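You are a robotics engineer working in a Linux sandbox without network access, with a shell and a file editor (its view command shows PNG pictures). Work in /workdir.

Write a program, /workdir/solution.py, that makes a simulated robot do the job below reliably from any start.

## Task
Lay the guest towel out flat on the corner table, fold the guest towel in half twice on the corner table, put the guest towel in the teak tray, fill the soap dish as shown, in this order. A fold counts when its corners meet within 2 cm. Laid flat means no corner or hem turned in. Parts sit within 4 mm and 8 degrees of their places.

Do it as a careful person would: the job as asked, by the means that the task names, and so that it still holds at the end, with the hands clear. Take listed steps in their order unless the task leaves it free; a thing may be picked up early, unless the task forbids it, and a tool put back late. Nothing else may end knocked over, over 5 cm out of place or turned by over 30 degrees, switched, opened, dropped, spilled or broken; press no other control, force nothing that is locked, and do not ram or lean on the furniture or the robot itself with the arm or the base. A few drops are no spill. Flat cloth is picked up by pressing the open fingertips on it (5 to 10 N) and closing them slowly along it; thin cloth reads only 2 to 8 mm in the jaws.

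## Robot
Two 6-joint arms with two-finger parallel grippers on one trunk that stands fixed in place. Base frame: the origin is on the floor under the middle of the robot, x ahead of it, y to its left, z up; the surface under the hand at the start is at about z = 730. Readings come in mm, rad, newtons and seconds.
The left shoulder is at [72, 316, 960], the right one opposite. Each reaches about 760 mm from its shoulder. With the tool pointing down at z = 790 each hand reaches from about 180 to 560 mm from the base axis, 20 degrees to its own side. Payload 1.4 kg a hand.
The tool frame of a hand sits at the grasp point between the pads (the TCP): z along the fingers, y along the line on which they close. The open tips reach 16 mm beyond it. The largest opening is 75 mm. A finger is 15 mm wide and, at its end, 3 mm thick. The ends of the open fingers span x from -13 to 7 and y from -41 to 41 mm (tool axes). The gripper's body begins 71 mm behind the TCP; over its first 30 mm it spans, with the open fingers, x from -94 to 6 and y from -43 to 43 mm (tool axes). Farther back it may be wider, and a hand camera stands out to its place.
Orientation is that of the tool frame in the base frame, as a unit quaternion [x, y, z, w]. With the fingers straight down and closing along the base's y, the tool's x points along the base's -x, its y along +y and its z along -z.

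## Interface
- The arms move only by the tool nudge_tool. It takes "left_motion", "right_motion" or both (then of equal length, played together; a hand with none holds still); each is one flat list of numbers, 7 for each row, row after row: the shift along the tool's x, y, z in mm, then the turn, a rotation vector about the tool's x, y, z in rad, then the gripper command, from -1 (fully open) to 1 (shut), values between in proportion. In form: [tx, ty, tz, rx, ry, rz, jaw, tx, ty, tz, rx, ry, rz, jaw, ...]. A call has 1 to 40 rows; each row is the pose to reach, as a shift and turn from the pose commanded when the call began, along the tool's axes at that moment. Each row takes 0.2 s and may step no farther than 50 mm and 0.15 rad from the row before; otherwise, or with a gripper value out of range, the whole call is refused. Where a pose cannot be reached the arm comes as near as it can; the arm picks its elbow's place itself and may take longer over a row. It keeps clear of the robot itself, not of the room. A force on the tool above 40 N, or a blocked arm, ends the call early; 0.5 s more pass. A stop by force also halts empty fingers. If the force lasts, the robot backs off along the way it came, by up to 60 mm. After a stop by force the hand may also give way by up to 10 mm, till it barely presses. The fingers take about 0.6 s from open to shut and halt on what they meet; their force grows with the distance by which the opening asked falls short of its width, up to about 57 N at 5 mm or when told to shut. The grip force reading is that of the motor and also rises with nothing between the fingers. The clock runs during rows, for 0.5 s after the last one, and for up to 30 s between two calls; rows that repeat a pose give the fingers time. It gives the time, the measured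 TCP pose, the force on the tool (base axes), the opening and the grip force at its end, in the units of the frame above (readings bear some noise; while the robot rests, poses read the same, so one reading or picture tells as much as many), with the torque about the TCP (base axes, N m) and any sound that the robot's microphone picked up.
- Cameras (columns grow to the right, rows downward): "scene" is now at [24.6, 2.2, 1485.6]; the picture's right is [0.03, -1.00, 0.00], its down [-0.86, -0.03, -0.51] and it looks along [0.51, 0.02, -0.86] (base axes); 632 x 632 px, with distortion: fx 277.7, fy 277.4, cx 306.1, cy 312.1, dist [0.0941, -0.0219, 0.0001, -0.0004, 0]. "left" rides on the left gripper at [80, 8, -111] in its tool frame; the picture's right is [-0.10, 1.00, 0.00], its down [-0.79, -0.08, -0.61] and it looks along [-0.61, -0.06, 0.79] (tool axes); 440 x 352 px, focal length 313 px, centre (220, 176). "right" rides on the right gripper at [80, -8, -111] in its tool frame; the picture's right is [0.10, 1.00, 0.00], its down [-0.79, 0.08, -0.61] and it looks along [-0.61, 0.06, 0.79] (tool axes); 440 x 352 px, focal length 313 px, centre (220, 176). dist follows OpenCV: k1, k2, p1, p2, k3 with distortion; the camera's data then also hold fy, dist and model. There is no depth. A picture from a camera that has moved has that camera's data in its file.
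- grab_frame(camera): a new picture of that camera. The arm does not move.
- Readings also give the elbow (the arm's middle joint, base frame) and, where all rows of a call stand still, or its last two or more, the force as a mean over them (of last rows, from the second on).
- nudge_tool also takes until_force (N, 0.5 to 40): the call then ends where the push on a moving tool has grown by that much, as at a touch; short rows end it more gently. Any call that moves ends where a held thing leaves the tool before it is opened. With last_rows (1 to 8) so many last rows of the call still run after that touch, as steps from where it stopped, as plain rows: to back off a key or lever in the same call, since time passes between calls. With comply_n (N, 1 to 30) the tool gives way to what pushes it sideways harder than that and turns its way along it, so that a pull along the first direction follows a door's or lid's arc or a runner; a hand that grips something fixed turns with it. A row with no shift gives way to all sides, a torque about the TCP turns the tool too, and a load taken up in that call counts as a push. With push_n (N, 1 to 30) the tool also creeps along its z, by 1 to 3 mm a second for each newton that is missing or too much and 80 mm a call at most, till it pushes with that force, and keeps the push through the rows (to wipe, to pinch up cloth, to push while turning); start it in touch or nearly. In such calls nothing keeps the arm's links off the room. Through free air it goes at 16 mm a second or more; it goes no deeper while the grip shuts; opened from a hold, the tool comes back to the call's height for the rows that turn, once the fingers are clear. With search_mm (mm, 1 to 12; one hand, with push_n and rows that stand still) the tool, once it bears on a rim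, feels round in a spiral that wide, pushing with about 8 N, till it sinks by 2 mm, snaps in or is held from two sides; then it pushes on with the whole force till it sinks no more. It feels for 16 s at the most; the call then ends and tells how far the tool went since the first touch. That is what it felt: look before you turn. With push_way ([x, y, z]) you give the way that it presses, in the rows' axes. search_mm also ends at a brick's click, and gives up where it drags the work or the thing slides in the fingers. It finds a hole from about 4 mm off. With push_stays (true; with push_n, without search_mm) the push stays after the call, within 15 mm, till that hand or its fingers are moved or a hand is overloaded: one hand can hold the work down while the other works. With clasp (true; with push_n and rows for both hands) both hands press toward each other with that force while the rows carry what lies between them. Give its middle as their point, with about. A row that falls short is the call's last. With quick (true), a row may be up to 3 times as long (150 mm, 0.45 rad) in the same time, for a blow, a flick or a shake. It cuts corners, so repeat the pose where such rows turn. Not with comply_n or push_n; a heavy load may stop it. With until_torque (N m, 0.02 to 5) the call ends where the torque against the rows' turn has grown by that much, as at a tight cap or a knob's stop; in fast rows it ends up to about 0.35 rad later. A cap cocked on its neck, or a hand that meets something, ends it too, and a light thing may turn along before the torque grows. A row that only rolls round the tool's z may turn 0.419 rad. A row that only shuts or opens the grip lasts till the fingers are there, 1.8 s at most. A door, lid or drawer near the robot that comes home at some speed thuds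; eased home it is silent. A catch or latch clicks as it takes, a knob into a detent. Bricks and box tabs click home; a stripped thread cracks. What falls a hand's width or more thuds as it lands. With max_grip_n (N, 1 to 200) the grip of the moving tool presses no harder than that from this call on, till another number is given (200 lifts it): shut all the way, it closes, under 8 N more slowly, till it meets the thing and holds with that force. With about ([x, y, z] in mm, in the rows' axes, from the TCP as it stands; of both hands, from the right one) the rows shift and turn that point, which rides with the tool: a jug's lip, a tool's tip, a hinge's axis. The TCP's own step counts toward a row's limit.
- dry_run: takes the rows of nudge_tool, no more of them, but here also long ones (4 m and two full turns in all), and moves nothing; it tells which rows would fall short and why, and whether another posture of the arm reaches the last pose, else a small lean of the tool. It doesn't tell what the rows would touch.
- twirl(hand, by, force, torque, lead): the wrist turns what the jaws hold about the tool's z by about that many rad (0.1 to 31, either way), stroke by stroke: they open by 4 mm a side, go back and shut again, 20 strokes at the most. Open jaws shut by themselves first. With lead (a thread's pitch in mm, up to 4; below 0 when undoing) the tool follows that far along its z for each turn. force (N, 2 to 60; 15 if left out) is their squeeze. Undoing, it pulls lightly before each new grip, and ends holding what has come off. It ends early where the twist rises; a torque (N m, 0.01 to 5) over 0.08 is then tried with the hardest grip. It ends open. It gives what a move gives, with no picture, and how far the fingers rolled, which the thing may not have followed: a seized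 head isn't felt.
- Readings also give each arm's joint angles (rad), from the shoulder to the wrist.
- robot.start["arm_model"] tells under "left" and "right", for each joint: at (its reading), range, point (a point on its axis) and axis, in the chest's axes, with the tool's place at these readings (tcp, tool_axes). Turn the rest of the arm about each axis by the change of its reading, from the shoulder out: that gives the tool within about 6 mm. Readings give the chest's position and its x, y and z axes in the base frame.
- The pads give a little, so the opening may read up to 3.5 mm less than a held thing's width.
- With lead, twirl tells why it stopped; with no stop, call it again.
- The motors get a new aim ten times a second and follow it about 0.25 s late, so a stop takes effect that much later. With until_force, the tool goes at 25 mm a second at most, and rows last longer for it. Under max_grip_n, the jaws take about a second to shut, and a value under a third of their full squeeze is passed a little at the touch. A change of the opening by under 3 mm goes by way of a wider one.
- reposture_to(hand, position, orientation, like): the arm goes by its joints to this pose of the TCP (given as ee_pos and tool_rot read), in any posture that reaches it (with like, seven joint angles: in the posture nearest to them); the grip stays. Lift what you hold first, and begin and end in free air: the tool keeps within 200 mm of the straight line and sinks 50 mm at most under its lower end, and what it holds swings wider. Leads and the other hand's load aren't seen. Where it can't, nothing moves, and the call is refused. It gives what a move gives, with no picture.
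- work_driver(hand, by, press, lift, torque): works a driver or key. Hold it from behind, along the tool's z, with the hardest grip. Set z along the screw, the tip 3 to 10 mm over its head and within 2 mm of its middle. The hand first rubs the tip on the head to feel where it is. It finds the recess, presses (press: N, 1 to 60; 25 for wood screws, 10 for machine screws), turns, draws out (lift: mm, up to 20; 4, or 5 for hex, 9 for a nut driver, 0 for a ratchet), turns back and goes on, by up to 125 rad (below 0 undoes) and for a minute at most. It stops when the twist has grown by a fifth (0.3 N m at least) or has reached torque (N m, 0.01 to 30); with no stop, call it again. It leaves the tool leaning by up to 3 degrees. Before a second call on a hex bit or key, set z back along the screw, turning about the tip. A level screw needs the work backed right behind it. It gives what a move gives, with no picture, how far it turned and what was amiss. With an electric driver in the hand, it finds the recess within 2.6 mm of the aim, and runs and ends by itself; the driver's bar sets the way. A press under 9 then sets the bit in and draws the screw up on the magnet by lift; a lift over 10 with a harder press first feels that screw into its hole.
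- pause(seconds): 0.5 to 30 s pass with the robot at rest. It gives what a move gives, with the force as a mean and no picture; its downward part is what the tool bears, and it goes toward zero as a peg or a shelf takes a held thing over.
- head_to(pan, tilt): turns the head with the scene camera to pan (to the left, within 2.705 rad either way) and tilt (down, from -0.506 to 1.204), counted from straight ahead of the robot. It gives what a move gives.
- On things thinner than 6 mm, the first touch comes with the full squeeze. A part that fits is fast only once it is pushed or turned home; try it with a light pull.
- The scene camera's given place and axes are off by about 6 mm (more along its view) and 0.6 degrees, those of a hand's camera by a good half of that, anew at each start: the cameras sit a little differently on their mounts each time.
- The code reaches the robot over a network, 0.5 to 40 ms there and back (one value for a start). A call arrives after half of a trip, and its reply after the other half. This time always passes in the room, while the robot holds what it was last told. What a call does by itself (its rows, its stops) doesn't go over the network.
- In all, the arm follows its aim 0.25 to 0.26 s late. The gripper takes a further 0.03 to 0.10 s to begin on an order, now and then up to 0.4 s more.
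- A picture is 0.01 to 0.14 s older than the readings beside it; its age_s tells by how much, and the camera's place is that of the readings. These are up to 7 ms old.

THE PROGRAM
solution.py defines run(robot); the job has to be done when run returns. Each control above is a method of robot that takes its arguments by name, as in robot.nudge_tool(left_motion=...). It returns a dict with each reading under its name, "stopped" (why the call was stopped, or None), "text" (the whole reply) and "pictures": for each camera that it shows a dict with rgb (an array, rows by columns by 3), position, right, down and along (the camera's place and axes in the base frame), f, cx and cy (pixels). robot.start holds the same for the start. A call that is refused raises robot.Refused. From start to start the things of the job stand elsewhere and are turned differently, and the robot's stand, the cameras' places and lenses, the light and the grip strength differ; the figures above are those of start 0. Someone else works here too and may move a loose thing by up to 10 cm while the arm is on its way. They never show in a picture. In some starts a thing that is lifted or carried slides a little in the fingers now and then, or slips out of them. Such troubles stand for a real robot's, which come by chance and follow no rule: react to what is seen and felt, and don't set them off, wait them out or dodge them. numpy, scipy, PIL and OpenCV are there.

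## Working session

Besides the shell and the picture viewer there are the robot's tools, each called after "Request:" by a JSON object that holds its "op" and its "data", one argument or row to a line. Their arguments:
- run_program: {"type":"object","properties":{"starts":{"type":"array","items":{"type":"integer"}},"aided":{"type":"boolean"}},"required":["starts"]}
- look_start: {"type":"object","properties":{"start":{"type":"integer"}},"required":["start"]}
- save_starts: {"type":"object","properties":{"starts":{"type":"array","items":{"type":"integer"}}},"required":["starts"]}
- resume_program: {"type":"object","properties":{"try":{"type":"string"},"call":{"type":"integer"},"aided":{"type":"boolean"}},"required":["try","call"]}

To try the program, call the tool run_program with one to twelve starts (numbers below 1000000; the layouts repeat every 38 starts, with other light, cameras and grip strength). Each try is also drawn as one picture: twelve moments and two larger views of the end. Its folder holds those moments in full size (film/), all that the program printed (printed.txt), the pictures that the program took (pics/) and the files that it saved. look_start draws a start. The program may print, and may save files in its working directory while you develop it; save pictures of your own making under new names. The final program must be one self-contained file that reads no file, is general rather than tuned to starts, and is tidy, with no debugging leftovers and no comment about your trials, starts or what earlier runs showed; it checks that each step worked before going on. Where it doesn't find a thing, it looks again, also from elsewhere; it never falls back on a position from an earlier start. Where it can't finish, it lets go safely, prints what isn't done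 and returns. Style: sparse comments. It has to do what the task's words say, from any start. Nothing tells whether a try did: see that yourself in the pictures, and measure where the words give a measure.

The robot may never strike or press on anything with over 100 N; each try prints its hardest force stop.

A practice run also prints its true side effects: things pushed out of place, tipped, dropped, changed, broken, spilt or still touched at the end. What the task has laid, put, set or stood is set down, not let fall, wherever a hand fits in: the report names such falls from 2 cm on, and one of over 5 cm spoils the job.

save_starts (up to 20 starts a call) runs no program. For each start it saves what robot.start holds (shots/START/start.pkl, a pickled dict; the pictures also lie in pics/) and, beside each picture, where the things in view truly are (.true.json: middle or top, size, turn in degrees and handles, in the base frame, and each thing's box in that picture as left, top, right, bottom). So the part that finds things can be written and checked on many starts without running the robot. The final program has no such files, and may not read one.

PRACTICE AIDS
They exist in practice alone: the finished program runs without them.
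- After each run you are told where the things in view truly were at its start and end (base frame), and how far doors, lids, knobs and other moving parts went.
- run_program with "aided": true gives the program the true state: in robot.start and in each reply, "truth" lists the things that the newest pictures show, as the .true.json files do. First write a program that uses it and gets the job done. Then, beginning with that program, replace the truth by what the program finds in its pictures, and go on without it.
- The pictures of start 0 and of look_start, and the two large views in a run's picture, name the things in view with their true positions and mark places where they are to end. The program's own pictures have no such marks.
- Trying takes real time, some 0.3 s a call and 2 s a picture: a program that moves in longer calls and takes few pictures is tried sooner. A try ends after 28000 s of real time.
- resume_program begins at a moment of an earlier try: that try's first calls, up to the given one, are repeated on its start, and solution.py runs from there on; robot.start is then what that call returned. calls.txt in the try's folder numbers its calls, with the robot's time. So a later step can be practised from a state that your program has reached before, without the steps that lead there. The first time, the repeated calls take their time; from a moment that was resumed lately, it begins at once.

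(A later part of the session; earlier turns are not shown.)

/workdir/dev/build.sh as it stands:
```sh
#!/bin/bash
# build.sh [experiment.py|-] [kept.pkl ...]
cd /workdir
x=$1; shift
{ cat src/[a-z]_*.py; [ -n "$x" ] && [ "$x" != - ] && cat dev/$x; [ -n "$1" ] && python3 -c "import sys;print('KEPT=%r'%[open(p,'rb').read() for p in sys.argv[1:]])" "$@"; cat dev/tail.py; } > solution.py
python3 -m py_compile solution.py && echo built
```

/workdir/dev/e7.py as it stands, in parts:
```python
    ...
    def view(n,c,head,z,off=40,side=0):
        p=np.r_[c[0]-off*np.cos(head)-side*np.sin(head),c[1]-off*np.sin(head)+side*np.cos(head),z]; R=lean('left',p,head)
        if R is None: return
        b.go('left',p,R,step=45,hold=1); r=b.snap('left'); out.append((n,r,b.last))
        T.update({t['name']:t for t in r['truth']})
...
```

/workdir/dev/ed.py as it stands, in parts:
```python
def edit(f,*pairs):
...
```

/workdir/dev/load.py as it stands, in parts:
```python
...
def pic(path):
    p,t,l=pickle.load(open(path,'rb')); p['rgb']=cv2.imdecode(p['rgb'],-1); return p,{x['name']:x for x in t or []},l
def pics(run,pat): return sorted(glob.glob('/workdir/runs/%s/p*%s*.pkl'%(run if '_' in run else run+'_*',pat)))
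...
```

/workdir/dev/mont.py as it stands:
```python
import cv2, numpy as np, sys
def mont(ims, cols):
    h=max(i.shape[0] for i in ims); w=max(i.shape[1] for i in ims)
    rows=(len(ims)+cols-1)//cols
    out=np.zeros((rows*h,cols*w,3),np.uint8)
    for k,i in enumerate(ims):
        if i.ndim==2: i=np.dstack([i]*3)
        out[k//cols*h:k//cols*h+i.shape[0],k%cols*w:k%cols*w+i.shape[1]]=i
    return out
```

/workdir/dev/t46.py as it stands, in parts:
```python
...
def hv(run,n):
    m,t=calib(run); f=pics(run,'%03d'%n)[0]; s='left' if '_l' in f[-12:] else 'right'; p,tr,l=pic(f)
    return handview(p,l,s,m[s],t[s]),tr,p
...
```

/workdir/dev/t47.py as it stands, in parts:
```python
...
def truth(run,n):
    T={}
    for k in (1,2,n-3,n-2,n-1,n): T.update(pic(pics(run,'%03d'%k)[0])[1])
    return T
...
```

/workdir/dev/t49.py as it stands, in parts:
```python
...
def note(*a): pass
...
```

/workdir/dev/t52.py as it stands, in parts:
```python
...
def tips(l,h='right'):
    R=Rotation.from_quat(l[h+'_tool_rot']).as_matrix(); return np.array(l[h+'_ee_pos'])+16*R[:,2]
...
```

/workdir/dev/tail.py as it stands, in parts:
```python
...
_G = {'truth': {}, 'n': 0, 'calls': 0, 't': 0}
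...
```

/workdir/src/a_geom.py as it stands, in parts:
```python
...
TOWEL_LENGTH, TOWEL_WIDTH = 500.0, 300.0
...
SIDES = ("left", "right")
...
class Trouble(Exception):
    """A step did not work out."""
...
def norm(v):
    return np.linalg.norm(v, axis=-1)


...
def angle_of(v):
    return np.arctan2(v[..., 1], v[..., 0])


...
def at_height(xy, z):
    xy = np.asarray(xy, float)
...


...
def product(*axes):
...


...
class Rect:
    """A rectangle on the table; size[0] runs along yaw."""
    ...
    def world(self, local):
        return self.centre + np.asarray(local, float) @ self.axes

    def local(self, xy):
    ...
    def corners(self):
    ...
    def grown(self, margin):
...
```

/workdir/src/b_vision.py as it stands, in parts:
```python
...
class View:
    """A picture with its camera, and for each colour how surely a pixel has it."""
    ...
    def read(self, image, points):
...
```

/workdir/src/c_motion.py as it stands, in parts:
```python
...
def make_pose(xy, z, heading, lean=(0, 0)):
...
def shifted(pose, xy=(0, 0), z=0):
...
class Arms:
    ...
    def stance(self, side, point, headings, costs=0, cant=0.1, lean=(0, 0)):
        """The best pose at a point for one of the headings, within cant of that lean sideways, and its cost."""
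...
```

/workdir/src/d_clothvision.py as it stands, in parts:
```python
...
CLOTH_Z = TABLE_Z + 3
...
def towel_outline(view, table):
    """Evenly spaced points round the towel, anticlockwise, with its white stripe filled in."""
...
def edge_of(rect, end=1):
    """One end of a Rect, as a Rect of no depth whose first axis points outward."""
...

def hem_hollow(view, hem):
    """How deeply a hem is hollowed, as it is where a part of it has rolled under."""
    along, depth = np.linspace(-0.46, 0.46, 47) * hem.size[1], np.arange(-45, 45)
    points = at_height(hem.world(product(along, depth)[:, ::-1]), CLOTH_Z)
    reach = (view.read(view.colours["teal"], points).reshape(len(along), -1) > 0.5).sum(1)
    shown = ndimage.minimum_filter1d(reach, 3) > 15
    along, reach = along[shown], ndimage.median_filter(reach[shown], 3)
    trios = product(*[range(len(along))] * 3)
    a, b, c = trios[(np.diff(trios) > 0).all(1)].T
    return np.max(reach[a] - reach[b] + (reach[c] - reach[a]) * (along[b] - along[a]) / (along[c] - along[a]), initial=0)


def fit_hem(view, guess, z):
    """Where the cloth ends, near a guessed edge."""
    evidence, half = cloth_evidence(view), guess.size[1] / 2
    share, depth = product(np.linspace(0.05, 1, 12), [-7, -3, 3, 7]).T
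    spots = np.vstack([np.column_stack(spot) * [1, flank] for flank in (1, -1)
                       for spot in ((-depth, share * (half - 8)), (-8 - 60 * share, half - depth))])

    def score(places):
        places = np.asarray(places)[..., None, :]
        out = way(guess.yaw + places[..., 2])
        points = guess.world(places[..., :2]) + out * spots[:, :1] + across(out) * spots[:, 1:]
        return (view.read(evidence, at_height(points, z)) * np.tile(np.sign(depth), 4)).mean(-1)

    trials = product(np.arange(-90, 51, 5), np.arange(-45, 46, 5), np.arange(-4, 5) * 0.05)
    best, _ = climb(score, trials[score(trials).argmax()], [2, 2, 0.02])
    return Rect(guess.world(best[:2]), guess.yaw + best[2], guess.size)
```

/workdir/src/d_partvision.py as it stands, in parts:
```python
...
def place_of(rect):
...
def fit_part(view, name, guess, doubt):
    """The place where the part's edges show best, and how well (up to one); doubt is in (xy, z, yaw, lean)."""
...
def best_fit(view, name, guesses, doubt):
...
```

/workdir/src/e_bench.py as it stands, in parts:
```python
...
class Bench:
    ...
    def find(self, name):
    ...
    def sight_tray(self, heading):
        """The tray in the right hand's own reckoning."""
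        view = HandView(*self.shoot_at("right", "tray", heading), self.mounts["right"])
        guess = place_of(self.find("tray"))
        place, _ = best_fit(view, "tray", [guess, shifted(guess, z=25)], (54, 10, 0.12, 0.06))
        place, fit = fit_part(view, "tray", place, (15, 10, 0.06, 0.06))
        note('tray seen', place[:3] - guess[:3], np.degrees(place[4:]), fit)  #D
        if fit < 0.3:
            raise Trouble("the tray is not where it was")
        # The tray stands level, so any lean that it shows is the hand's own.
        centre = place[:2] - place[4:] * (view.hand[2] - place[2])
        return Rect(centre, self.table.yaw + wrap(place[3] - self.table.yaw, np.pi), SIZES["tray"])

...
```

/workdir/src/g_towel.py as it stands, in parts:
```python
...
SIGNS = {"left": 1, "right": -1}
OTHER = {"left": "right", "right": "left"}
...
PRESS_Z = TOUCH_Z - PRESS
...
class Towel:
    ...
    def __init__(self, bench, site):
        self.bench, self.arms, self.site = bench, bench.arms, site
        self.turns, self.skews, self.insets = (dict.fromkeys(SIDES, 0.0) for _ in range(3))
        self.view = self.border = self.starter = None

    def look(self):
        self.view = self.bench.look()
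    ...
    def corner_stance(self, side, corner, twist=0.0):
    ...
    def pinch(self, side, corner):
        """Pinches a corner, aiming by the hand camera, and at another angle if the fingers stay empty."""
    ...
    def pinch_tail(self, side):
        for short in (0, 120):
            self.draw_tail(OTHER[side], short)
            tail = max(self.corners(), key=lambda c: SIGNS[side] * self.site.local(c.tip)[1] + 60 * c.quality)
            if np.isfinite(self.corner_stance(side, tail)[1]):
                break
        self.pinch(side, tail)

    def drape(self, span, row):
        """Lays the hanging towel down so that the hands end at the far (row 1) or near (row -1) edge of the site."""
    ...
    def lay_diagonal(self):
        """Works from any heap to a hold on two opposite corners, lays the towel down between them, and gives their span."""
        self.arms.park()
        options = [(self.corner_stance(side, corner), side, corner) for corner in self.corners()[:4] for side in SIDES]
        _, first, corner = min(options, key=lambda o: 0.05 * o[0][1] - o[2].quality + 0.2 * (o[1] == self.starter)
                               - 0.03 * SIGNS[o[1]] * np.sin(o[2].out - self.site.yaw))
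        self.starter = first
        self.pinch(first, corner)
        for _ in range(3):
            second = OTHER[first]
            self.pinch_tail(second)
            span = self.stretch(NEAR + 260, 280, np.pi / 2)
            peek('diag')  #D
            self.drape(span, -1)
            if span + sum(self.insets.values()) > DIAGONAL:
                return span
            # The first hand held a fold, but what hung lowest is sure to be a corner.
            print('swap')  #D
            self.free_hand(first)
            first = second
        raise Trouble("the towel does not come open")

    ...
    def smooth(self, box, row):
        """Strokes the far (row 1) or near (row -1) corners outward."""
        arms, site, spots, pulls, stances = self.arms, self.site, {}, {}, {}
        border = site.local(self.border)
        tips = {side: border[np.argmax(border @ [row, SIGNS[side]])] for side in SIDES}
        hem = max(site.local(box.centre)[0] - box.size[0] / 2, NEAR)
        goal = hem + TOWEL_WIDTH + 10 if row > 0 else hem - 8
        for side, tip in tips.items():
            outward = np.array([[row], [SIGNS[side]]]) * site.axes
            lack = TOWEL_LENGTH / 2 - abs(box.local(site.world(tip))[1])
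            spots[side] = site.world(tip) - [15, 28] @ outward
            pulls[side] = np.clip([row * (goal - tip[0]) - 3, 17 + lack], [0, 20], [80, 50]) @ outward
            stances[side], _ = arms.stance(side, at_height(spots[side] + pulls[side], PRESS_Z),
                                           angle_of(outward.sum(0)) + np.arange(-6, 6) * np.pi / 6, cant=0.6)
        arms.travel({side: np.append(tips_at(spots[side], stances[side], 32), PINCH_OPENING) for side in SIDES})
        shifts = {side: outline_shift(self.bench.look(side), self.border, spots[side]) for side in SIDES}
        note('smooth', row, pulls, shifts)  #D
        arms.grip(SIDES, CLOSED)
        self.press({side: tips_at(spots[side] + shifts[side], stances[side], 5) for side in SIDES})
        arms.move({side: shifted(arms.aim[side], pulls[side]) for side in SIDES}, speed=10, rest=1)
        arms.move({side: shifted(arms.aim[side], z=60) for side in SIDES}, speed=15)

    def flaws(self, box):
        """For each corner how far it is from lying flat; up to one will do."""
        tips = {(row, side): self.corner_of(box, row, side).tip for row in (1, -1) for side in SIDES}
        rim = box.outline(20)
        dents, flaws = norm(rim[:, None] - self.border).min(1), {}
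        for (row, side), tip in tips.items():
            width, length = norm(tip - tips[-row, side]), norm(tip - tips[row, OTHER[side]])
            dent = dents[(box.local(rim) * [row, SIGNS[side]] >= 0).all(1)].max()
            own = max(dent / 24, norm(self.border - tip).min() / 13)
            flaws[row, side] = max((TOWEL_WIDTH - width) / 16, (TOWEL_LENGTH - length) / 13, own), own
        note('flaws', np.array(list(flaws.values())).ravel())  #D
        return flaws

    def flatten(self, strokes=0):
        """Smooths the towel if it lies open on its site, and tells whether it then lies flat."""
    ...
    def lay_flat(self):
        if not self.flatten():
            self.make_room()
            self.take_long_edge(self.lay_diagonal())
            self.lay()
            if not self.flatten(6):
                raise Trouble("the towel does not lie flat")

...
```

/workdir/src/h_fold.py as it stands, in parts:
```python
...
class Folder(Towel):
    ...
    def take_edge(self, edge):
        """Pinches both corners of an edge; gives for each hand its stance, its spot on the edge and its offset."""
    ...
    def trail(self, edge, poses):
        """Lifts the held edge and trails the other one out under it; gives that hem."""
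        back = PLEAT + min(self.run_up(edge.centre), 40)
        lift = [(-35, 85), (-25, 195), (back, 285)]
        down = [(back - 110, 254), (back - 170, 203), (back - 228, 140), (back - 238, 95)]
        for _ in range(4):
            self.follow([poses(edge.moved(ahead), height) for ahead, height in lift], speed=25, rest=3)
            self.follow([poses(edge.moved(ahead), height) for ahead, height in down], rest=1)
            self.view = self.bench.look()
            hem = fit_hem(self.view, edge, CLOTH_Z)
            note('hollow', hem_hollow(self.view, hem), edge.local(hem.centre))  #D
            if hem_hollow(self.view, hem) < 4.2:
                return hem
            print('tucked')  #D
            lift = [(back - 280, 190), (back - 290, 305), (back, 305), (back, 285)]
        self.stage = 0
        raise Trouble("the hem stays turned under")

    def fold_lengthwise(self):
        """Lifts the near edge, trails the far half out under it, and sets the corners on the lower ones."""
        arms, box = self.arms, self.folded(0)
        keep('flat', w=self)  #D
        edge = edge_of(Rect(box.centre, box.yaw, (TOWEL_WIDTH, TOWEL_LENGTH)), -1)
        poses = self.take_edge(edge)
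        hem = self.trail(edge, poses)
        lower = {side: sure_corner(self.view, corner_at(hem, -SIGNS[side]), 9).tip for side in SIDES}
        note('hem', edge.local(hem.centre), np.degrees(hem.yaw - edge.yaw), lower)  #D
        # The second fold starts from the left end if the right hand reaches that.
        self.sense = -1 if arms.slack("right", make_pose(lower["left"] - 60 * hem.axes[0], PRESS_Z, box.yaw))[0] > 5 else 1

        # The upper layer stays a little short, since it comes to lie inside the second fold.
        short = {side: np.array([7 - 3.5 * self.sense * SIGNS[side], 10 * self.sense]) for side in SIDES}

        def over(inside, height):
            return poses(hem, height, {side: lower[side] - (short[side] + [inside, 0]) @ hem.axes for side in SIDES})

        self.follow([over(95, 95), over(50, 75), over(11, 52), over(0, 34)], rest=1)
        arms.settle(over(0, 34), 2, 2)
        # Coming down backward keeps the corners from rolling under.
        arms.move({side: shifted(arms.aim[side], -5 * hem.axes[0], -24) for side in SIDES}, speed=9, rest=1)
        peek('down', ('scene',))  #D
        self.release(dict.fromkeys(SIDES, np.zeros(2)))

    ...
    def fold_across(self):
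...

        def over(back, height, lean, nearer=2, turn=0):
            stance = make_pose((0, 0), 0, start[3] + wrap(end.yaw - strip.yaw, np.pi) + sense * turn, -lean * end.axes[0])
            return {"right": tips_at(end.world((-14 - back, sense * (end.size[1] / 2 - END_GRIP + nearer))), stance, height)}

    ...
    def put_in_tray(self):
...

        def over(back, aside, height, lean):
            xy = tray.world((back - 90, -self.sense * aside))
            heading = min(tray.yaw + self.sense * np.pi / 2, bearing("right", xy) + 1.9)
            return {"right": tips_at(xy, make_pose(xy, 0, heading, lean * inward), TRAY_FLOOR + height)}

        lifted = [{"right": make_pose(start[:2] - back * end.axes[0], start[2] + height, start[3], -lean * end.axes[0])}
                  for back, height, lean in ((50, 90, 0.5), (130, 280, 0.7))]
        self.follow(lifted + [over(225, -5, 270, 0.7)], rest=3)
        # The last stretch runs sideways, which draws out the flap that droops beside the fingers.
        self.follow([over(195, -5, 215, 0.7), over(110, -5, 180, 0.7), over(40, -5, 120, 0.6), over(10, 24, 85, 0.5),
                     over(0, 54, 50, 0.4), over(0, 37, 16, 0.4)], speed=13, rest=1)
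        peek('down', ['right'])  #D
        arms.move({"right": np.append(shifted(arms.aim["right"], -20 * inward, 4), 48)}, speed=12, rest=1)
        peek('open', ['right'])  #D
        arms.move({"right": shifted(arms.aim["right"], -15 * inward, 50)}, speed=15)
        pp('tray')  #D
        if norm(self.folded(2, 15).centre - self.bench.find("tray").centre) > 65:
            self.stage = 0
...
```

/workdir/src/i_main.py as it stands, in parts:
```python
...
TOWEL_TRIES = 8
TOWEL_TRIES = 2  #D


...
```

```bash
cd /workdir; for d in runs/091_* runs/093_* runs/094_*; do echo -n "${d:5} $(grep -h '^calls' $d/printed.txt) | "; python3 - $d <<'E'
import sys,re
t=0;o=[]
for l in open(sys.argv[1]+'/log.txt'):
    m=re.match(r'\d+ t(\d+)',l)
    if m: t=m[1]
    for k,n in (('# tray off','T'),('# pinch','p'),('s_laid','laid'),('keep flat','flat'),('keep strip','strip'),('keep q','q'),('keep tray','tray'),('TROUBLE','!'),('EMPTY','e')):
        if k in l: o.append(n+str(t))
print(*o)
E
done; cat src/f_parts.py; sed -n '/^class Trouble/,/^def unit/p' src/a_geom.py | head -30
```

```text
091_start13 calls 203 sim 373.4 real 1276 | T58 p64 p91 p126 laid158 flat236 strip289 q326 tray373
091_start19 calls 179 sim 323.2 real 1094 | T58 p65 p90 p128 laid161 flat193 strip232 q279 tray323
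091_start24 calls 196 sim 407.3 real 1592 | T58 p64 p101 e109 p117 e125 p133 e142 !147 p183 p208 p260 p311 p353 laid397 !406
091_start31 calls 211 sim 383.4 real 1382 | T60 p103 p129 p170 e177 p184 e191 p198 e206 !210 p248 p271 p311 e318 p325 e333 p340 e348 !353
091_start35 calls 182 sim 330.2 real 1159 | T57 p63 p91 p129 laid162 flat215 strip258 q291 tray330
091_start5 calls 230 sim 378.4 real 1185 | T57 p141 p173 p208 laid242 flat250 strip290 q333 tray378
093_start51 calls 324 sim 513.4 real 2197 | T58 p65 p91 p132 laid169 flat177 strip224 q265 tray307 T328 !354
093_start54 calls 389 sim 591.6 real 2174 | T57 p105 p129 p164 laid198 flat229 strip273 q313 tray354 T375 !531 !544 !556 !571 !582
093_start56 calls 588 sim 1055.9 real 4775 | T61 p67 p94 p140 p201 !239 T281 p288 p314 p386 p433 !466 p501 p525 p576 laid608 flat671 strip718 q753 tray791 T813 !918 !948 !978 !1009 !1040
093_start57 calls 693 sim 1181.5 real 4930 | T58 p65 p90 p134 laid167 !293 T314 p320 p344 p393 laid428 flat462 strip505 !546 T566 p575 p616 p667 p724 p771 laid806 flat840 strip884 q921 tray965 T985 !1040
093_start69 calls 551 sim 907.7 real 3927 | T60 !78 p128 p166 p212 laid246 flat303 strip341 !377 p385 p417 p464 p512 laid550 flat584 strip621 q657 !661 q665 tray707 !711 !719 T744 !744 T762
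093_start73 calls 611 sim 1077.9 real 5026 | T58 p65 p98 p150 laid189 flat221 !274 p283 p305 p360 p406 !435 p470 p513 p568 p626 p663 laid697 flat706 strip754 q795 tray836 T856 !956
094_start38 calls 287 sim 558.3 real 4332 | T59 p107 e116 p130 p155 p197 laid236 flat283 strip329 q368 !411 p419 p465 e476 p481 e491 p493 e512 !526
094_start41 calls 329 sim 511.3 real 3334 | T58 p97 p125 p166 laid198 flat208 strip258 q306 tray350 T371
094_start44 calls 381 sim 639.6 real 3786 | T59 p143 p173 p210 laid244 !391 p400 p426 p464 laid498 !637
094_start46 calls 240 sim 481.6 real 3919 | T62 p69 p100 p138 !164 p199 p223 p264 laid297 !479
094_start58 calls 282 sim 545.3 real 4524 | T60 p145 p169 p204 laid241 flat251 strip311 q348 !396 p404 p448 e464 p474 e486 !506
094_start70 calls 340 sim 527.0 real 2936 | T63 p70 p98 p136 laid167 flat175 strip224 q266 tray313 T337
# ---------------------------------------------------------------- the soap set

SEATS = {"drainer": 5.0, "bar": 19.0, "lid": 17.0}
GRIP_HEIGHTS = {"drainer": 11.0, "bar": 9.0, "lid": 36.0}
GRIP_WIDTHS = {"drainer": 56.0, "bar": 40.0, "lid": 20.0}
# How the hand may be turned against each part, and at what cost.
GRIP_TURNS = {"drainer": [(0.0, 0)], "bar": [(0.0, 0), (np.pi / 2, 0.8)],
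              "lid": [(turn, 0.1 * abs(turn - np.pi / 2)) for turn in np.arange(8) * np.pi / 8]}
TOPS = {"tray": 40.0, "dish": 40.0, "lid": 53.0, "drainer": 22.0, "bar": 21.0}
HOVER = 24.0
SOMEWHERE_NEAR = (42, 20, 0.25, 0.02)


def vantages(view, name, place):
    """Shifts of the hand, rated by their shortness and by how they show both long and short edges of a thing."""
    shifts = product(*[np.arange(-90, 91, 15)] * 2, [0], [0], [0], [0])
    points, _, weights = edge_points(name, place - shifts, view.eye, 10)
    shown = (view.read(view.clear, points) * weights).reshape(-1, 2, 2, 20).sum((1, 3))
    return shifts, np.minimum(shown, 6).prod(1) - norm(shifts) / 12


class Part:
    """One part of the soap set, moved by the left hand; a place is the pose of a thing's foot."""

    def __init__(self, bench, name):
        self.bench, self.arms, self.name = bench, bench.arms, name
        self.offset, self.turn, self.lean = np.zeros(3), 0.0, 0.0
        self.skew = np.zeros(2)

    @property
    def width(self):
        return SIZES["bar"][0] if self.name == "bar" and abs(np.sin(self.turn)) > 0.7 else GRIP_WIDTHS[self.name]

    @property
    def opening(self):
        return min(self.width + 22, OPEN)

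    def hand_at(self, place, above=0):
        heading = place[3] + self.turn
        pose = make_pose(place[:2] - GRIP_HEIGHTS[self.name] * place[4:], place[2] + above, heading, self.lean * way(heading))
        pose[:3] += rot_z(heading) @ self.offset
        pose[3] = bearing("left", pose) + wrap(heading - bearing("left", pose))
        return pose

    def choose_grip(self, *places):
        """Finds a grip that suits all places; gives them, each turned the way round that it is to be met, and the cost."""
        options = []
        for turn, cost, lean in [(*grip, lean) for grip in GRIP_TURNS[self.name] for lean in np.arange(-0.5, 0.71, 0.05)]:
            self.turn, self.lean = turn, lean
            self.offset = np.array([-4 * np.sin(lean), 0, GRIP_HEIGHTS[self.name] + 7 + (TIP - 7) * np.cos(lean)])
            cost, chosen = cost + abs(lean), []
            for place in places:
                ways = [place, place + make_pose((0, 0), 0, np.pi)]
                slack = np.min([self.arms.slack("left", [self.hand_at(one, above) for one in ways]) for above in (-5, 45)], 0)
                cost += 0.02 * max(15 - slack.max(), 0) + 0.08 * max(3 - slack.max(), 0)
                chosen.append(ways[slack.argmax()])
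            options.append((cost, turn, lean, self.offset, chosen))
        cost, self.turn, self.lean, self.offset, chosen = min(options, key=lambda option: option[0])
        note('grip', self.name, cost, np.degrees(self.turn), self.lean)  #D
        return *chosen, cost

    def view_of(self, place):
        """Looks at a place from the posture in which it is to be met."""
        pose = self.hand_at(place, 10 - GRIP_HEIGHTS[self.name])
        pose[:3] += frame(pose) @ (15, 0, -60)
        self.arms.travel({"left": np.append(pose, OPEN)})
        return self.bench.look("left")

    def locate(self, view, name, place, doubt=SOMEWHERE_NEAR, least=0.28):
        """Finds a thing in the hand's own reckoning."""
        found, fit = fit_part(view, name, place, doubt)
        note('locate', name, found[:3] - place[:3], np.degrees(found[3:] - place[3:]), fit)  #D
        if fit < least:
            raise Trouble(f"the {name} is not where it was")
        return found

    def is_held(self):
        return self.arms.aim["left"][6] == SHUT and abs(self.arms.gap("left") - self.width) < 7

    def look_past(self):
        """Notes where the part is in the fingers, and gives the view of what lies round it."""
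        if not self.is_held():
            raise Trouble(f"the {self.name} is not in the fingers")
        view, size = self.bench.look("left"), SIZES[self.name]
        hand = view.hand
        guess = np.append(hand[:3] - rot_z(hand[3]) @ self.offset, [hand[3] - self.turn, 0, 0])
        place = self.locate(view, self.name, guess, (12, 1, 0.13, 0.05))
        if norm(place[4:]) > 0.16:
            raise Trouble(f"the {self.name} has tipped in the fingers")
        self.offset, self.turn = rot_z(-hand[3]) @ (hand - place)[:3], hand[3] - place[3]
        view.hide(box_points(Rect(place, place[3], size), size[2]) + UP * (place[2] - TABLE_Z))
        return view

    def pick(self, place):
        arms = self.arms
        arms.grip(["left"], self.opening)
        for above in (HOVER - 4, HOVER - 14, 0):
            arms.settle({"left": self.hand_at(place, above)}, 1.5, 1 + (above == 0))
        arms.grip(["left"], SHUT, speed=OPEN, rest=3, max_grip_n=30)
        self.offset[2] = arms.pose("left")[2] - place[2]
        arms.move({"left": shifted(arms.aim["left"], z=40)}, speed=12, rest=1)
        self.look_past()

    def fetch(self, place):
        view = self.view_of(place)
        found, fit = fit_part(view, self.name, place, SOMEWHERE_NEAR)
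        if fit < 0.42:
            # A part that has slipped from the fingers may lean on something.
            leaning = [place + make_pose((0, 0), 12, 0, 0.28 * way(place[3] + k * np.pi / 2)) for k in range(4)]
            found, _ = best_fit(view, self.name, [found, place] + leaning, (42, 10, 0.5, 0.05))
        found = self.locate(view, self.name, found, (3, 2, 0.03, 0.02))
        self.skew = found[:2] - place[:2]
        self.arms.move({"left": self.hand_at(found, HOVER + 4)}, speed=20, rest=1)
        self.pick(self.locate(self.bench.look("left"), self.name, found, (9, 4, 0.07, 0.02), 0.42))

    def carry(self, place):
        """Takes the part over a place, no higher than the things on its way call for."""
        path = np.linspace(self.arms.aim["left"][:2], place[:2], 12)
        tops = [TOPS[name] for name, rect in self.bench.things.items() if name != self.name and rect.distance(path).min() < 100]
        goal = self.hand_at(place, max(tops, default=12) + 18)
        self.arms.travel({"left": goal}, speed=20, safe=goal[2])

    def lower(self, seat):
        """Lowers the part until it bears; gives how far it stays above its seat."""
        arms, limit = self.arms, 16
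        for _ in range(16):
            miss = seat - arms.pose("left")
            height, miss[2] = -miss[2], -5
            arms.move({"left": arms.aim["left"][:6] + np.clip(miss, -6, 6) * [1, 1, 1, 0.5, 0, 0]})
            above, force = arms.pose("left")[2] - seat[2], arms.reading["left_ft_force"][2]
            if height - above > 3.5:
                limit = force + 4
            if force > limit or above < -12:
                break
        note('down', arms.pose('left')[:2] - seat[:2], above, 'true', '')  #D
        return above

    def let_go(self):
        arms = self.arms
        arms.move({"left": arms.deeper("left", -max(arms.reading["left_ft_force"][2] - 1, 0) * arms.give("left"))})
        arms.grip(["left"], self.opening, speed=OPEN, rest=2, max_grip_n=200)
        arms.move({"left": shifted(arms.aim["left"], z=50)}, speed=15)

    def free_spot(self):
        """The nearest place with room all round at which the part is easy to take again."""
        bench, here = self.bench, self.arms.aim["left"]
        others = [rect for name, rect in bench.things.items() if name != self.name] + [bench.card] + bench.reserved
        spots = [Rect(bench.table.world(spot[:2]), bench.table.yaw + spot[2] - self.turn, SIZES[self.name])
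                 for spot in product(np.arange(-260, 150, 20), np.arange(0, 540, 20), [-np.pi / 2, 0, np.pi / 2])]
        slacks = self.arms.slack("left", [self.hand_at(place_of(spot), -10) for spot in spots])

        def cost(spot, slack):
            margins = [spot.gap(other) - 50 for other in others]
            margins += [-2 * (bench.table.distance(spot.corners()).max() + 20), 3 * (slack - 5),
                        0.5 * (spot.centre[0] - 290), 0.5 * (470 - norm(spot.centre - BASES["left"]))]
            return norm(spot.centre - here[:2]) - (np.minimum(margins, 0) ** 3).sum() / 20

        return shifted(place_of(spots[np.argmin(list(map(cost, spots, slacks)))]), self.skew)

    def put_down(self):
        """Empties the hand on a free spot."""
        if self.is_held():
            spot = self.free_spot()
            self.carry(spot)
            if self.is_held():
                self.lower(self.hand_at(spot))
        self.let_go()
        self.bench.refresh()

    def set_aside(self):
        start, _ = self.choose_grip(place_of(self.bench.find(self.name)))
        self.fetch(start)
        self.put_down()

    def confirm_dish(self, dish):
        """Makes sure that the dish still stands under the held part, which may hide it."""
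        arms, view, over = self.arms, self.look_past(), self.arms.aim["left"][:6]
        shifts, merits = vantages(view, "dish", dish)
        shift = shifts[np.argmax(merits + np.minimum(arms.slack("left", over + shifts), 0))]
        note('vantage', shift[:2], merits.max())  #D
        if shift.any():
            arms.move({"left": [shifted(over, z=12), shifted(over + shift, z=12)]}, speed=15, rest=1)
            view = self.look_past()
            arms.move({"left": shifted(over, z=12)}, speed=15)
        return self.locate(view, "dish", dish, (12, 0.5, 0.07, 0.01))

    def line_up(self, dish):
        """Brings the held part right over the dish; gives the hand's pose once it is seated."""
        for _ in range(4):
            self.arms.settle({"left": self.hand_at(dish, SEATS[self.name] + HOVER)}, 0.8, 4)
            view = self.look_past()
            seen, fit = fit_part(view, "dish", dish, (6, 0.5, 0.03, 0.01))
            note('dish', seen[:3] - dish[:3], fit, 'true', rel(self.name))  #D
            dish = seen if fit > 0.35 else dish
            seat = self.hand_at(dish, SEATS[self.name])
            note('miss', (seat - view.hand)[:2], np.degrees(seat - view.hand)[3])  #D
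            if norm(seat[:2] - view.hand[:2]) < 1.3:
                break
        return seat

    def check_seat(self, dish):
        """Looks whether the part sits in its place, and takes it up again if not."""
        shape = "seated " + self.name
        rise = SIZES[self.name][2] - SIZES[shape][2]
        view = self.view_of(shifted(dish, z=SEATS[self.name]))
        if self.name != "lid":
            dish = fit_part(view, "dish", dish, (24, 2, 0.07, 0.02))[0]
        seat = shifted(dish, z=SEATS[self.name] + rise)
        # The rounded bar does not show its height; it is judged by its place alone.
        doubt, leeway = ((42, 0.3, 0.25, 0.005), 4.5) if self.name == "bar" else ((42, 9, 0.25, 0.1), 8)
        found = self.locate(view, shape, seat, doubt)
        if self.name == "bar" and view.read(view.colours["pink"], found[:3] + product([-12, 0, 12], [-12, 0, 12], [10])).max() < 0.3:
            raise Trouble("the bar is not in sight")
        off = found - seat
        note('SEAT', off[:3], np.degrees(off[3:]), 'true', rel(self.name))  #D
        if norm(off[:2]) > leeway or off[2] > 5.5 or abs(off[3]) > 0.1 or norm(off[4:]) > 0.095:
            self.pick(shifted(found, z=2 - rise))
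            raise Trouble(f"the {self.name} does not sit in its place")

    def stack(self):
        """Puts the part into or on to the dish."""
        bench = self.bench
        if "dish" not in bench.things:
            self.set_aside()
        if self.name not in bench.things:
            return self.check_seat(self.choose_grip(place_of(bench.find("dish")))[0])
        for last in (False, True):
            start, dish, cost = self.choose_grip(place_of(bench.find(self.name)), place_of(bench.find("dish")))
            if last or cost < 0.45 and bench.find(self.name).gap(bench.find("dish")) > 4:
                break
            self.set_aside()
        dish = self.locate(self.view_of(dish), "dish", dish)
        self.fetch(start)
        self.carry(dish)
        dish = self.confirm_dish(dish)
        for dither in (0, 0, 1.5, -1.5, 0):
            seat = self.line_up(dish)
            if self.lower(shifted(seat, dither * way(seat[3]))) < 5.5:
                break
        self.let_go()
        self.check_seat(dish)


def fill_dish(bench):
    bench.reserved = []
    for name in SEATS:
        part = Part(bench, name)
        bench.refresh()
        persist(part.stack, part.put_down, 5)
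        bench.stacked.append(name)
        print(name, rel(name))  #D


class Trouble(Exception):
    """A step did not work out."""


def persist(work, recover, tries):
    for left in reversed(range(tries)):
        try:
            return work()
        except Trouble:
            note('TROUBLE', _tb.format_exc().split(': ')[-1].strip()); print('!', _tb.format_exc().split(': ')[-1].strip()[4:30])  #D
            with suppress(Trouble):
                recover()
            if not left:
                raise


# ---------------------------------------------------------------- geometry

def norm(v):
    return np.linalg.norm(v, axis=-1)


def unit(v):
```

```bash
cd /workdir; sed -n 60,130p src/d_partvision.py; cat dev/t47.py; cat dev/ed.py; python3 - <<'E'
import glob,re,numpy as np
for f in sorted(glob.glob('runs/09*/log.txt')):
    L=open(f).read().split('\n'); o=[]
    for i,l in enumerate(L):
        if 's_hang' in l:
            h=re.findall(r'[lr] n\d+ \[(.*?)\]',L[i+1]); p=[x for x in L[i+2:i+9] if x.startswith('# pinch')]
            if h and p: o.append(int(np.linalg.norm(np.fromstring(h[0],sep=' ')[:2]-np.fromstring(re.findall(r'\[(.*?)\]',p[0])[0],sep=' '))))
    g=[float(x.split()[2]) for x in L if x.startswith('# gap')]
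    print(f[5:-8],o,min(g,default=99))
E
```

```text
    half = np.array(SIZES[name]) / 2 - radius
    face, level, along = product(range(4), [1, -1], np.linspace(-0.9, 0.9, count)).T
    outward, axes = way(face * np.pi / 2), np.swapaxes(frame(places) @ DOWN, -1, -2)
    local = at_height((outward + across(outward) * along[:, None]) * half[:2], radius + half[2] * (1 + level))
    points = places[..., None, :3] + local @ axes
    facing = ramp(((eye - points) * (at_height(outward, 0.0) @ axes)).sum(-1), 0, 4)
    normal = unit(np.cross(at_height(across(outward), 0.0) @ axes, eye - points))
    weights = np.where(level > 0, 1 - facing * mattness, facing * mattness)
    return points + normal * radius, -normal, weights


def step_across(view, image, points, inward):
    """The change of an image across edge points, and whether those are in clear sight."""
    clear = view.read(view.clear, points + inward) * view.read(view.clear, points - inward) > 0.99
    return view.read(image, points + inward) - view.read(image, points - inward), clear


def edge_score(view, name, places, depth, count):
    points, inward, weights = edge_points(name, places, view.eye, count)
    inward *= depth * max(SIZES[name][0] / 150, 1)
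    tint, clear = step_across(view, view.tints[colour_of(name)], points, inward)
    contrast = ramp(norm(step_across(view, view.rgb, points, inward)[0]), 5, 45)
    return ((tint + contrast * ramp(tint, 0, 0.1)) * weights * clear).sum(-1) / (2 * (weights * clear).sum(-1) + 0.6 * count)


def snap_to_edges(view, name, place, guess, doubt):
    pixel = norm(place[:3] - view.eye) / view.focal[0]
    tint, plain = view.tints[colour_of(name)], view.rgb / 255
    for image, reach in ((tint, 7), (tint, 4), (plain, 2), (plain, 2)):
        points, inward, weights = edge_points(name, place, view.eye, 20)
        depths = pixel * np.linspace(-reach, reach, 41)[:, None]
        step, clear = step_across(view, image, points + depths[..., None] * inward, pixel * inward)
        step = ndimage.gaussian_filter1d(step if image is tint else norm(step), 10 / reach, axis=0, mode="nearest")
        best = step.argmax(0)
        weights = weights * clear.all(0) * (best % 40 > 0) * ramp(step.max(0), 0.03, 0.15)
        edges = points + depths[best] * inward

        def misses(trial):
            moved, normal, _ = edge_points(name, trial, view.eye, 20)
            miss = ((moved - edges) * normal).sum(1) / (0.2 * reach * pixel)
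            return np.append(weights * np.sign(miss) * np.sqrt(np.log1p(miss ** 2)), (trial - guess) / doubt)

        place = least_squares(misses, place, x_scale=[1, 1, 1, 0.02, 0.02, 0.02], ftol=1e-4).x
    return place


def fit_part(view, name, guess, doubt):
    """The place where the part's edges show best, and how well (up to one); doubt is in (xy, z, yaw, lean)."""
    def span(limit, step):
        return np.arange(-(limit // step), limit // step + 1) * step

    def best_near(place, offsets, turns, depth):
        trials = place + product(offsets, offsets, [0], turns, [0], [0])
        return trials[edge_score(view, name, trials, depth, 5).argmax()]

    rough = best_near(guess, span(doubt[0], 3), span(doubt[2], 0.06), 4)
    sight = view.eye - rough[:3] - UP * SIZES[name][2]
    starts = [best_near(shifted(rough, rise * sight[:2] / sight[2], rise), span(min(doubt[0], 12), 1.5),
                        span(min(doubt[2], 0.065), 0.03), 2) for rise in span(doubt[1], 10)]
    places = [snap_to_edges(view, name, start, guess, np.repeat(doubt, [2, 1, 1, 2])) for start in starts + [guess]]
    fits = edge_score(view, name, places, 1.0, 12)
    return places[fits.argmax()], fits.max()


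def best_fit(view, name, guesses, doubt):
    return max((fit_part(view, name, guess, doubt) for guess in guesses), key=lambda found: found[1])


src=open('t46.py').read(); exec(src[:src.index("if __name__")])
import re,os
def truth(run,n):
    T={}
    for k in (1,2,n-3,n-2,n-1,n): T.update(pic(pics(run,'%03d'%k)[0])[1])
    return T
for run in ['093_start69','093_start56','093_start57','091_start31']:
    L=open('/workdir/runs/%s/log.txt'%run).read().split('\n')
    if run=='091_start31': continue
    for i,l in enumerate(L):
        if l.startswith('# tray seen'):
            n=int(L[i-1].split()[2][1:4]); v,_,p=hv(run,n); T=truth(run,n); t=T.get('vanity tray') or T['teak tray']
            g=make_pose(t.get('centre') or t['top'],730,np.radians(t['yaw'])+np.pi/2)
            f,fit=max((fit_part(v,'tray',shifted(g,z=r),(54,10,.12,.06)) for r in (0,25)),key=lambda o:o[1])
            f2,fit2=fit_part(v,'tray',f,(15,10,.06,.06))
            print(run[-2:],n,l[12:],'|','%.2f'%fit,f[:3]-g[:3],'%.2f'%fit2,f2[:3]-g[:3],np.degrees(f2[3:]-g[3:]))
for run,n,name,dy in [('093_start54',90,'lid',.34),('093_start54',92,'lid',-.3),('093_start54',84,'lid',0)]:
    v,_,p=hv(run,n); t=truth(run,n)[NAMES[name]]; g=make_pose(np.array(t['centre'][:2])+[25,12],730,np.radians(t['yaw'])+dy)
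    for k in range(5):
        q=g+make_pose((0,0),12*(k>0),0,.28*(k>0)*way(g[3]+k*np.pi/2)); f,fit=fit_part(v,name,q,(42,10,.5,.08) if k else (42,20,.25,.02))
        print(n,k,'%.2f'%fit,f[:3]-[*t['centre'][:2],730],np.degrees(f[3:]-[g[3]-dy,0,0]))
def edit(f,*pairs):
    f='/workdir/src/'+f+'.py'; s=open(f).read()
    for a,b in zip(pairs[::2],pairs[1::2]):
        if isinstance(a,tuple):
            i=s.index(a[0]); j=s.index(a[1],i) if a[1] else len(s); s=s[:i]+b+s[j:]
        else:
            assert a in s,(f,a); s=s.replace(a,b)
    open(f,'w').write(s)
090_start2 [] 99
091_start13 [342] 99
091_start19 [375] 99
091_start24 [244, 277, 290, 315] 29.87
091_start31 [385, 333] 99
091_start35 [367] 99
091_start5 [335] 99
092_start2 [] 99
093_start51 [338] 99
093_start54 [358] 99
093_start56 [366, 291, 344, 195, 232, 231, 398] 13.12
093_start57 [373, 345, 261, 291, 293] 99
093_start69 [375, 300, 331] 99
093_start73 [349, 226, 240, 280, 221, 376, 298] 99
094_start38 [350, 104] -52.57
094_start41 [319] 99
094_start44 [345, 320] 99
094_start46 [347, 310] 99
094_start58 [309, 55] -38.95
094_start70 [336] 99
```

```bash
cd /workdir/dev; cat > t57.py <<'E'
src=open('t47.py').read(); exec(src[:src.index("for run in")])
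np.set_printoptions(precision=0)
for run in [d[14:] for d in sorted(glob.glob('/workdir/runs/09[134]*'))]:
    L=open('/workdir/runs/%s/log.txt'%run).read().split('\n')
    for i,l in enumerate(L):
        if l.startswith('# tray seen') and any('keep q' in x for x in L[i-6:i]):
            n=int(L[i-1].split()[2][1:4]); v,_,p=hv(run,n); T=truth(run,n); t=T['teak tray']
            g=make_pose(t.get('centre') or t['top'],730,np.radians(t['yaw'])+np.pi/2); o=[]
            for r in (0,25):
                f,fit=fit_part(v,'tray',shifted(g,z=r),(54,10,.12,.06)); f2,fit2=fit_part(v,'tray',f,(15,10,.06,.06))
                o+=['| %.2f %.2f'%(fit,fit2),(f2[:3]-g[:3]).round().astype(int),np.degrees(f2[4:]).round().astype(int)]
            print(run[-2:],[x for x in L if x.startswith('# tray seen')][0][12:32],*o)
E
python3 t57.py
```

```text
13 [ 8.3 -7.3 -3.6] 0.7 | 0.74 0.74 [ 0 -3  0] [0 1] | 0.75 0.75 [ 4 -2 25] [1 1]
19 [  8.2 -23.8  -0.7]  | 0.77 0.77 [-1 -9  0] [0 0] | 0.71 0.71 [ 4 -8 25] [0 1]
35 [  3.6 -12.6  -3.4]  | 0.69 0.70 [-4 -7 -4] [0 1] | 0.42 0.43 [ 0 -2 24] [ 3 -7]
t5 [-5.2  3.2  0. ] 0.8 | 0.70 0.69 [1 4 0] [0 0] | 0.69 0.69 [ 6  4 25] [0 0]
51 [ 5.9 -2.8 -1.2] 0.7 | 0.71 0.71 [ 1 -4  0] [0 1] | 0.70 0.70 [ 5 -3 25] [0 0]
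54 [-3.1  6.2 -2.3] 0.8 | 0.68 0.68 [-2  0  0] [0 0] | 0.66 0.65 [ 4  2 25] [0 2]
56 [ 26.9 -29.9  -0.8]  | 0.71 0.71 [ -9 -15  -1] [0 1] | 0.57 0.71 [ -9 -14   0] [0 1]
57 [-11.5  -2.9   1.4]  | 0.71 0.71 [ 13 -10   1] [0 0] | 0.71 0.71 [-13  -8  25] [0 0]
69 [-20.  -25.3  30.6]  | 0.25 0.25 [ 11 -49   2] [3 0] | 0.74 0.73 [ 13 -42  43] [ 4 -3]
69 [-20.  -25.3  30.6]  | 0.27 0.27 [ 10 -51  12] [ 4 -4] | 0.74 0.74 [ 11 -46  43] [ 5 -2]
73 [-6.7 13.7 -0.9] 0.8 | 0.81 0.81 [-3 -5  0] [0 0] | 0.68 0.81 [-3 -5  0] [0 0]
38 [ 2.5 16.3  0.7] [0. | 0.64 0.64 [-11  10   0] [0 2] | 0.62 0.62 [-6 10 25] [0 2]
41 [ -6.6 -13.7  -2.5]  | 0.64 0.64 [ 6 -1  0] [0 0] | 0.68 0.68 [-17   1  24] [0 0]
58 [ 2.4 14.7  2.1] [ 0 | 0.68 0.68 [ 0 10  0] [0 0] | 0.68 0.68 [ 5 10 25] [1 0]
70 [ 1.9 13.1 -1.8] [0. | 0.79 0.79 [3 1 0] [0 0] | 0.57 0.79 [3 1 0] [0 0]
```

```bash
cd /workdir; cp -r src dev/src094; python3 - <<'E'
exec(open('dev/ed.py').read())
edit('e_bench',
'''        guess = place_of(self.find("tray"))
        place, _ = best_fit(view, "tray", [guess, shifted(guess, z=25)], (54, 10, 0.12, 0.06))
''','''        guess, doubt = place_of(self.find("tray")), (54, 10, 0.12, 0.06)
        place, fit = fit_part(view, "tray", guess, doubt)
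        if fit < 0.5:
            place, _ = best_fit(view, "tray", [place, shifted(guess, z=25)], doubt)
''')
edit('d_clothvision',('def hem_hollow','def fit_hem'),'''def hem_sheen(view, hem):
    """How clearly a pale line runs inside a hem, as it does where that has rolled under."""
    along, depth = np.linspace(-0.46, 0.46, 93) * hem.size[1], np.arange(-52, -7, 2)
    shades = np.log(view.read(view.rgb, at_height(hem.world(product(depth, along)), CLOTH_Z)) + 4)
    pale = (shades[:, 0] - shades[:, 1]).reshape(len(depth), -1)
    return ndimage.median_filter(pale[5:-5] - (pale[:-10] + pale[10:]) / 2, (1, 25)).max()


''')
edit('h_fold',
'''        lift = [(-35, 85), (-25, 195), (back, 285)]
        down = [(back - 110, 254), (back - 170, 203), (back - 228, 140), (back - 238, 95)]
''','''        lift = [(-35, 85), (-25, 195), (back, 270)]
        down = [(back - 50, 242), (back - 130, 212), (back - 215, 140), (back - 228, 95)]
''',
'hem_hollow(self.view, hem) < 4.2','hem_sheen(self.view, hem) < 0.08',
"note('hollow', hem_hollow(","note('sheen', hem_sheen(",
'lift = [(back - 280, 190), (back - 290, 305), (back, 305), (back, 285)]',
'lift = [(back - 245, 205), (back - 310, 230), (back - 320, 290), (back, 290), (back, 270)]',
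'''        short = {side: np.array([7 - 3.5 * self.sense * SIGNS[side], 10 * self.sense]) for side in SIDES}
''','''        short = {side: np.array([0, 9] if SIGNS[side] == self.sense else [9, 11.5]) * [1, self.sense] for side in SIDES}
''',
'def over(back, height, lean, nearer=2, turn=0)','def over(back, height, lean, nearer=0, turn=0)',
'back - 90, -self.sense','back - 75, -self.sense',
'over(225, -5, 270, 0.7)','over(217, -5, 270, 0.7)','over(195, -5, 215, 0.7), over(110, -5, 180, 0.7), over(40, -5, 120, 0.6), over(10, 24, 85, 0.5)',
'over(187, -5, 215, 0.7), over(102, -5, 180, 0.7), over(33, -5, 120, 0.6), over(6, 24, 85, 0.5)',
)
edit('g_towel',
'''                break
        self.pinch(side, tail)
''','''                break
        if norm(tail.tip - self.arms.aim[OTHER[side]][:2]) < 170:
            raise Trouble("the towel is held by its middle")
        self.pinch(side, tail)
''',
('        options = [(self.corner_stance(side, corner), side, corner)','        self.starter = first'),
'''
        def cost(option):
            side, corner = option
            cost = 0.05 * self.corner_stance(side, corner)[1] - corner.quality - 0.03 * SIGNS[side] * np.sin(corner.out - self.site.yaw)
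            # A towel that has been folded here has its own corners on the near side.
            return cost + 0.2 * (side == self.starter) + 0.003 * self.creased * self.site.local(corner.tip)[0]

        first, corner = min(((side, corner) for corner in self.corners()[:4] for side in SIDES), key=cost)
''',
'''        self.view = self.border = self.starter = None
''','''        self.view = self.border = self.starter = None
        self.creased = False
''',
'''        self.starter = first
''','''        self.starter, self.creased = first, False
''',
'''            stances[side], _ = arms.stance(side, at_height(spots[side] + pulls[side], PRESS_Z),
                                           angle_of(outward.sum(0)) + np.arange(-6, 6) * np.pi / 6, cant=0.6)
''','''            stances[side], cost = arms.stance(side, at_height(spots[side] + pulls[side], PRESS_Z),
                                              angle_of(outward.sum(0)) + np.arange(-6, 6) * np.pi / 6, cant=0.6)
            if np.isinf(cost):
                raise Trouble("the corner is out of reach")
''',
'''        dents, flaws = norm(rim[:, None] - self.border).min(1), {}
''','''        dents, flaws = norm(rim[:, None] - self.border).min(1), {}
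        scale = np.clip(max(norm(tips[row, "left"] - tips[row, "right"]) for row in (1, -1)) / TOWEL_LENGTH, 0.965, 1.02)
''',
'''            width, length = norm(tip - tips[-row, side]), norm(tip - tips[row, OTHER[side]])
''','''            width, length = norm(tip - [tips[-row, side], tips[row, OTHER[side]]]) / scale
''',
'(TOWEL_WIDTH - width) / 16, (TOWEL_LENGTH - length) / 13','(TOWEL_WIDTH - width) / 15, (TOWEL_LENGTH - length) / 14',
'self.flatten(6)','self.flatten(4)')
edit('h_fold','''        poses = self.take_edge(edge)
''','''        poses = self.take_edge(edge)
        self.creased = True
''')
E
grep -n "def lay_diagonal" -A16 src/g_towel.py; tail -30 runs/094_start70/printed.txt; cat src/a_geom.py | sed -n 1,40p
```

```text
194:    def lay_diagonal(self):
195-        """Works from any heap to a hold on two opposite corners, lays the towel down between them, and gives their span."""
196-        self.arms.park()
197-
198-        def cost(option):
199-            side, corner = option
200-            cost = 0.05 * self.corner_stance(side, corner)[1] - corner.quality - 0.03 * SIGNS[side] * np.sin(corner.out - self.site.yaw)
201-            # A towel that has been folded here has its own corners on the near side.
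202-            return cost + 0.2 * (side == self.starter) + 0.003 * self.creased * self.site.local(corner.tip)[0]
203-
204-        first, corner = min(((side, corner) for corner in self.corners()[:4] for side in SIDES), key=cost)
205-        self.starter, self.creased = first, False
206-        self.pinch(first, corner)
207-        for _ in range(3):
208-            second = OTHER[first]
209-            self.pinch_tail(second)
210-            span = self.stretch(NEAR + 260, 280, np.pi / 2)
fold1 30[-9,14,-6] 21[-9,7,-8]
fold2 10[0,-7,-5] 23[1,2,-28] 30[-9,-3,15] 21[-8,6,-8]
tray 10[-9,-13,-13] 23[3,-16,-23] 30[1,9,6] 21[13,6,-4]
drainer -1,-1 z5 y0 t0
bar 1,0 z19 y0 t0
lid 0,-2 z17 y-1 t0
calls 340 sim 527.0 real 2936
"""Lays out a guest towel, folds it twice, puts it in the tray and fills the soap dish.

Lengths are in mm, angles in rad. A pose is (x, y, z, heading, lean_x, lean_y): the hand
camera looks along the heading, and the lean is the way the fingers point off the vertical.
"""
import re
from contextlib import suppress

import cv2
import numpy as np
from scipy import ndimage
from scipy.optimize import least_squares
from scipy.spatial.transform import Rotation

TABLE_Z = 730.0
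TABLE_SIZE = (590.0, 1130.0)
TOWEL_LENGTH, TOWEL_WIDTH = 500.0, 300.0
# A seated part is the box of its colour that shows once it is in the dish.
SIZES = {"tray": (320.0, 220.0, 28.0), "dish": (107.0, 67.0, 17.0), "lid": (107.0, 67.0, 29.0),
         "drainer": (96.0, 56.0, 22.0), "bar": (68.0, 40.0, 21.0),
         "seated lid": (107.0, 67.0, 46.0), "seated drainer": (96.0, 56.0, 10.0), "seated bar": (68.0, 40.0, 10.0)}
COLOURS = {"tray": "wood", "lid": "blue", "dish": "blue", "drainer": "wood", "bar": "pink"}
KNOB_HEIGHT = 45.0
CARD_WIDTH, CARD_HEIGHT, CARD_SLOPE = 420.0, 265.0, 0.362

SIDES = ("left", "right")
BASES = {"left": np.array([60.0, 300.0]), "right": np.array([60.0, -300.0])}
PLATE_FRONT, PLATE_SIDE, PLATE_Z = 168.0, 440.0, 866.0
TIP = 16.0
OPEN, SHUT = 75.0, 0.0
UP = np.array([0.0, 0.0, 1.0])
DOWN = np.diag([-1.0, 1.0, -1.0])


class Trouble(Exception):
    """A step did not work out."""


def persist(work, recover, tries):
    for left in reversed(range(tries)):
```

```bash
cd /workdir; python3 - <<'E'
exec(open('dev/ed.py').read())
edit('i_main','TOWEL_TRIES = 2  #D\n','')
edit('a_geom','''            if not left:
''','''            if tries == 8 and _G['t'] > 430: raise  #D
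            if not left:
''')
E
dev/build.sh - ; cd dev; cat > t58.py <<'E'
exec(open('load.py').read())
for run,n,c,y in (('094_start58',38,(398.8,-60.2),2.19),('094_start58',37,(398.8,-60.2),2.19)):
    v=View(pic(pics(run,'%03d'%n)[0])[0]); hem=fit_hem(v,edge_of(Rect(c,np.radians(y),(300,500)),-1),CLOTH_Z); print(hem_sheen(v,hem))
note=print
class T(Towel):
    def __init__(s): pass
t=T(); t.view=View(pic(pics('094_start58','034')[0])[0]); box=Rect((398.8,-60.2),.038,(301,500)); t.border=towel_outline(t.view,box.grown(20)); t.flaws(box)
E
python3 t58.py
```

```text
built
0.12978768
0.19975805
flaws [0.8 0.6 0.6 0.6 0.8 0.7 0.6 0.6]
```

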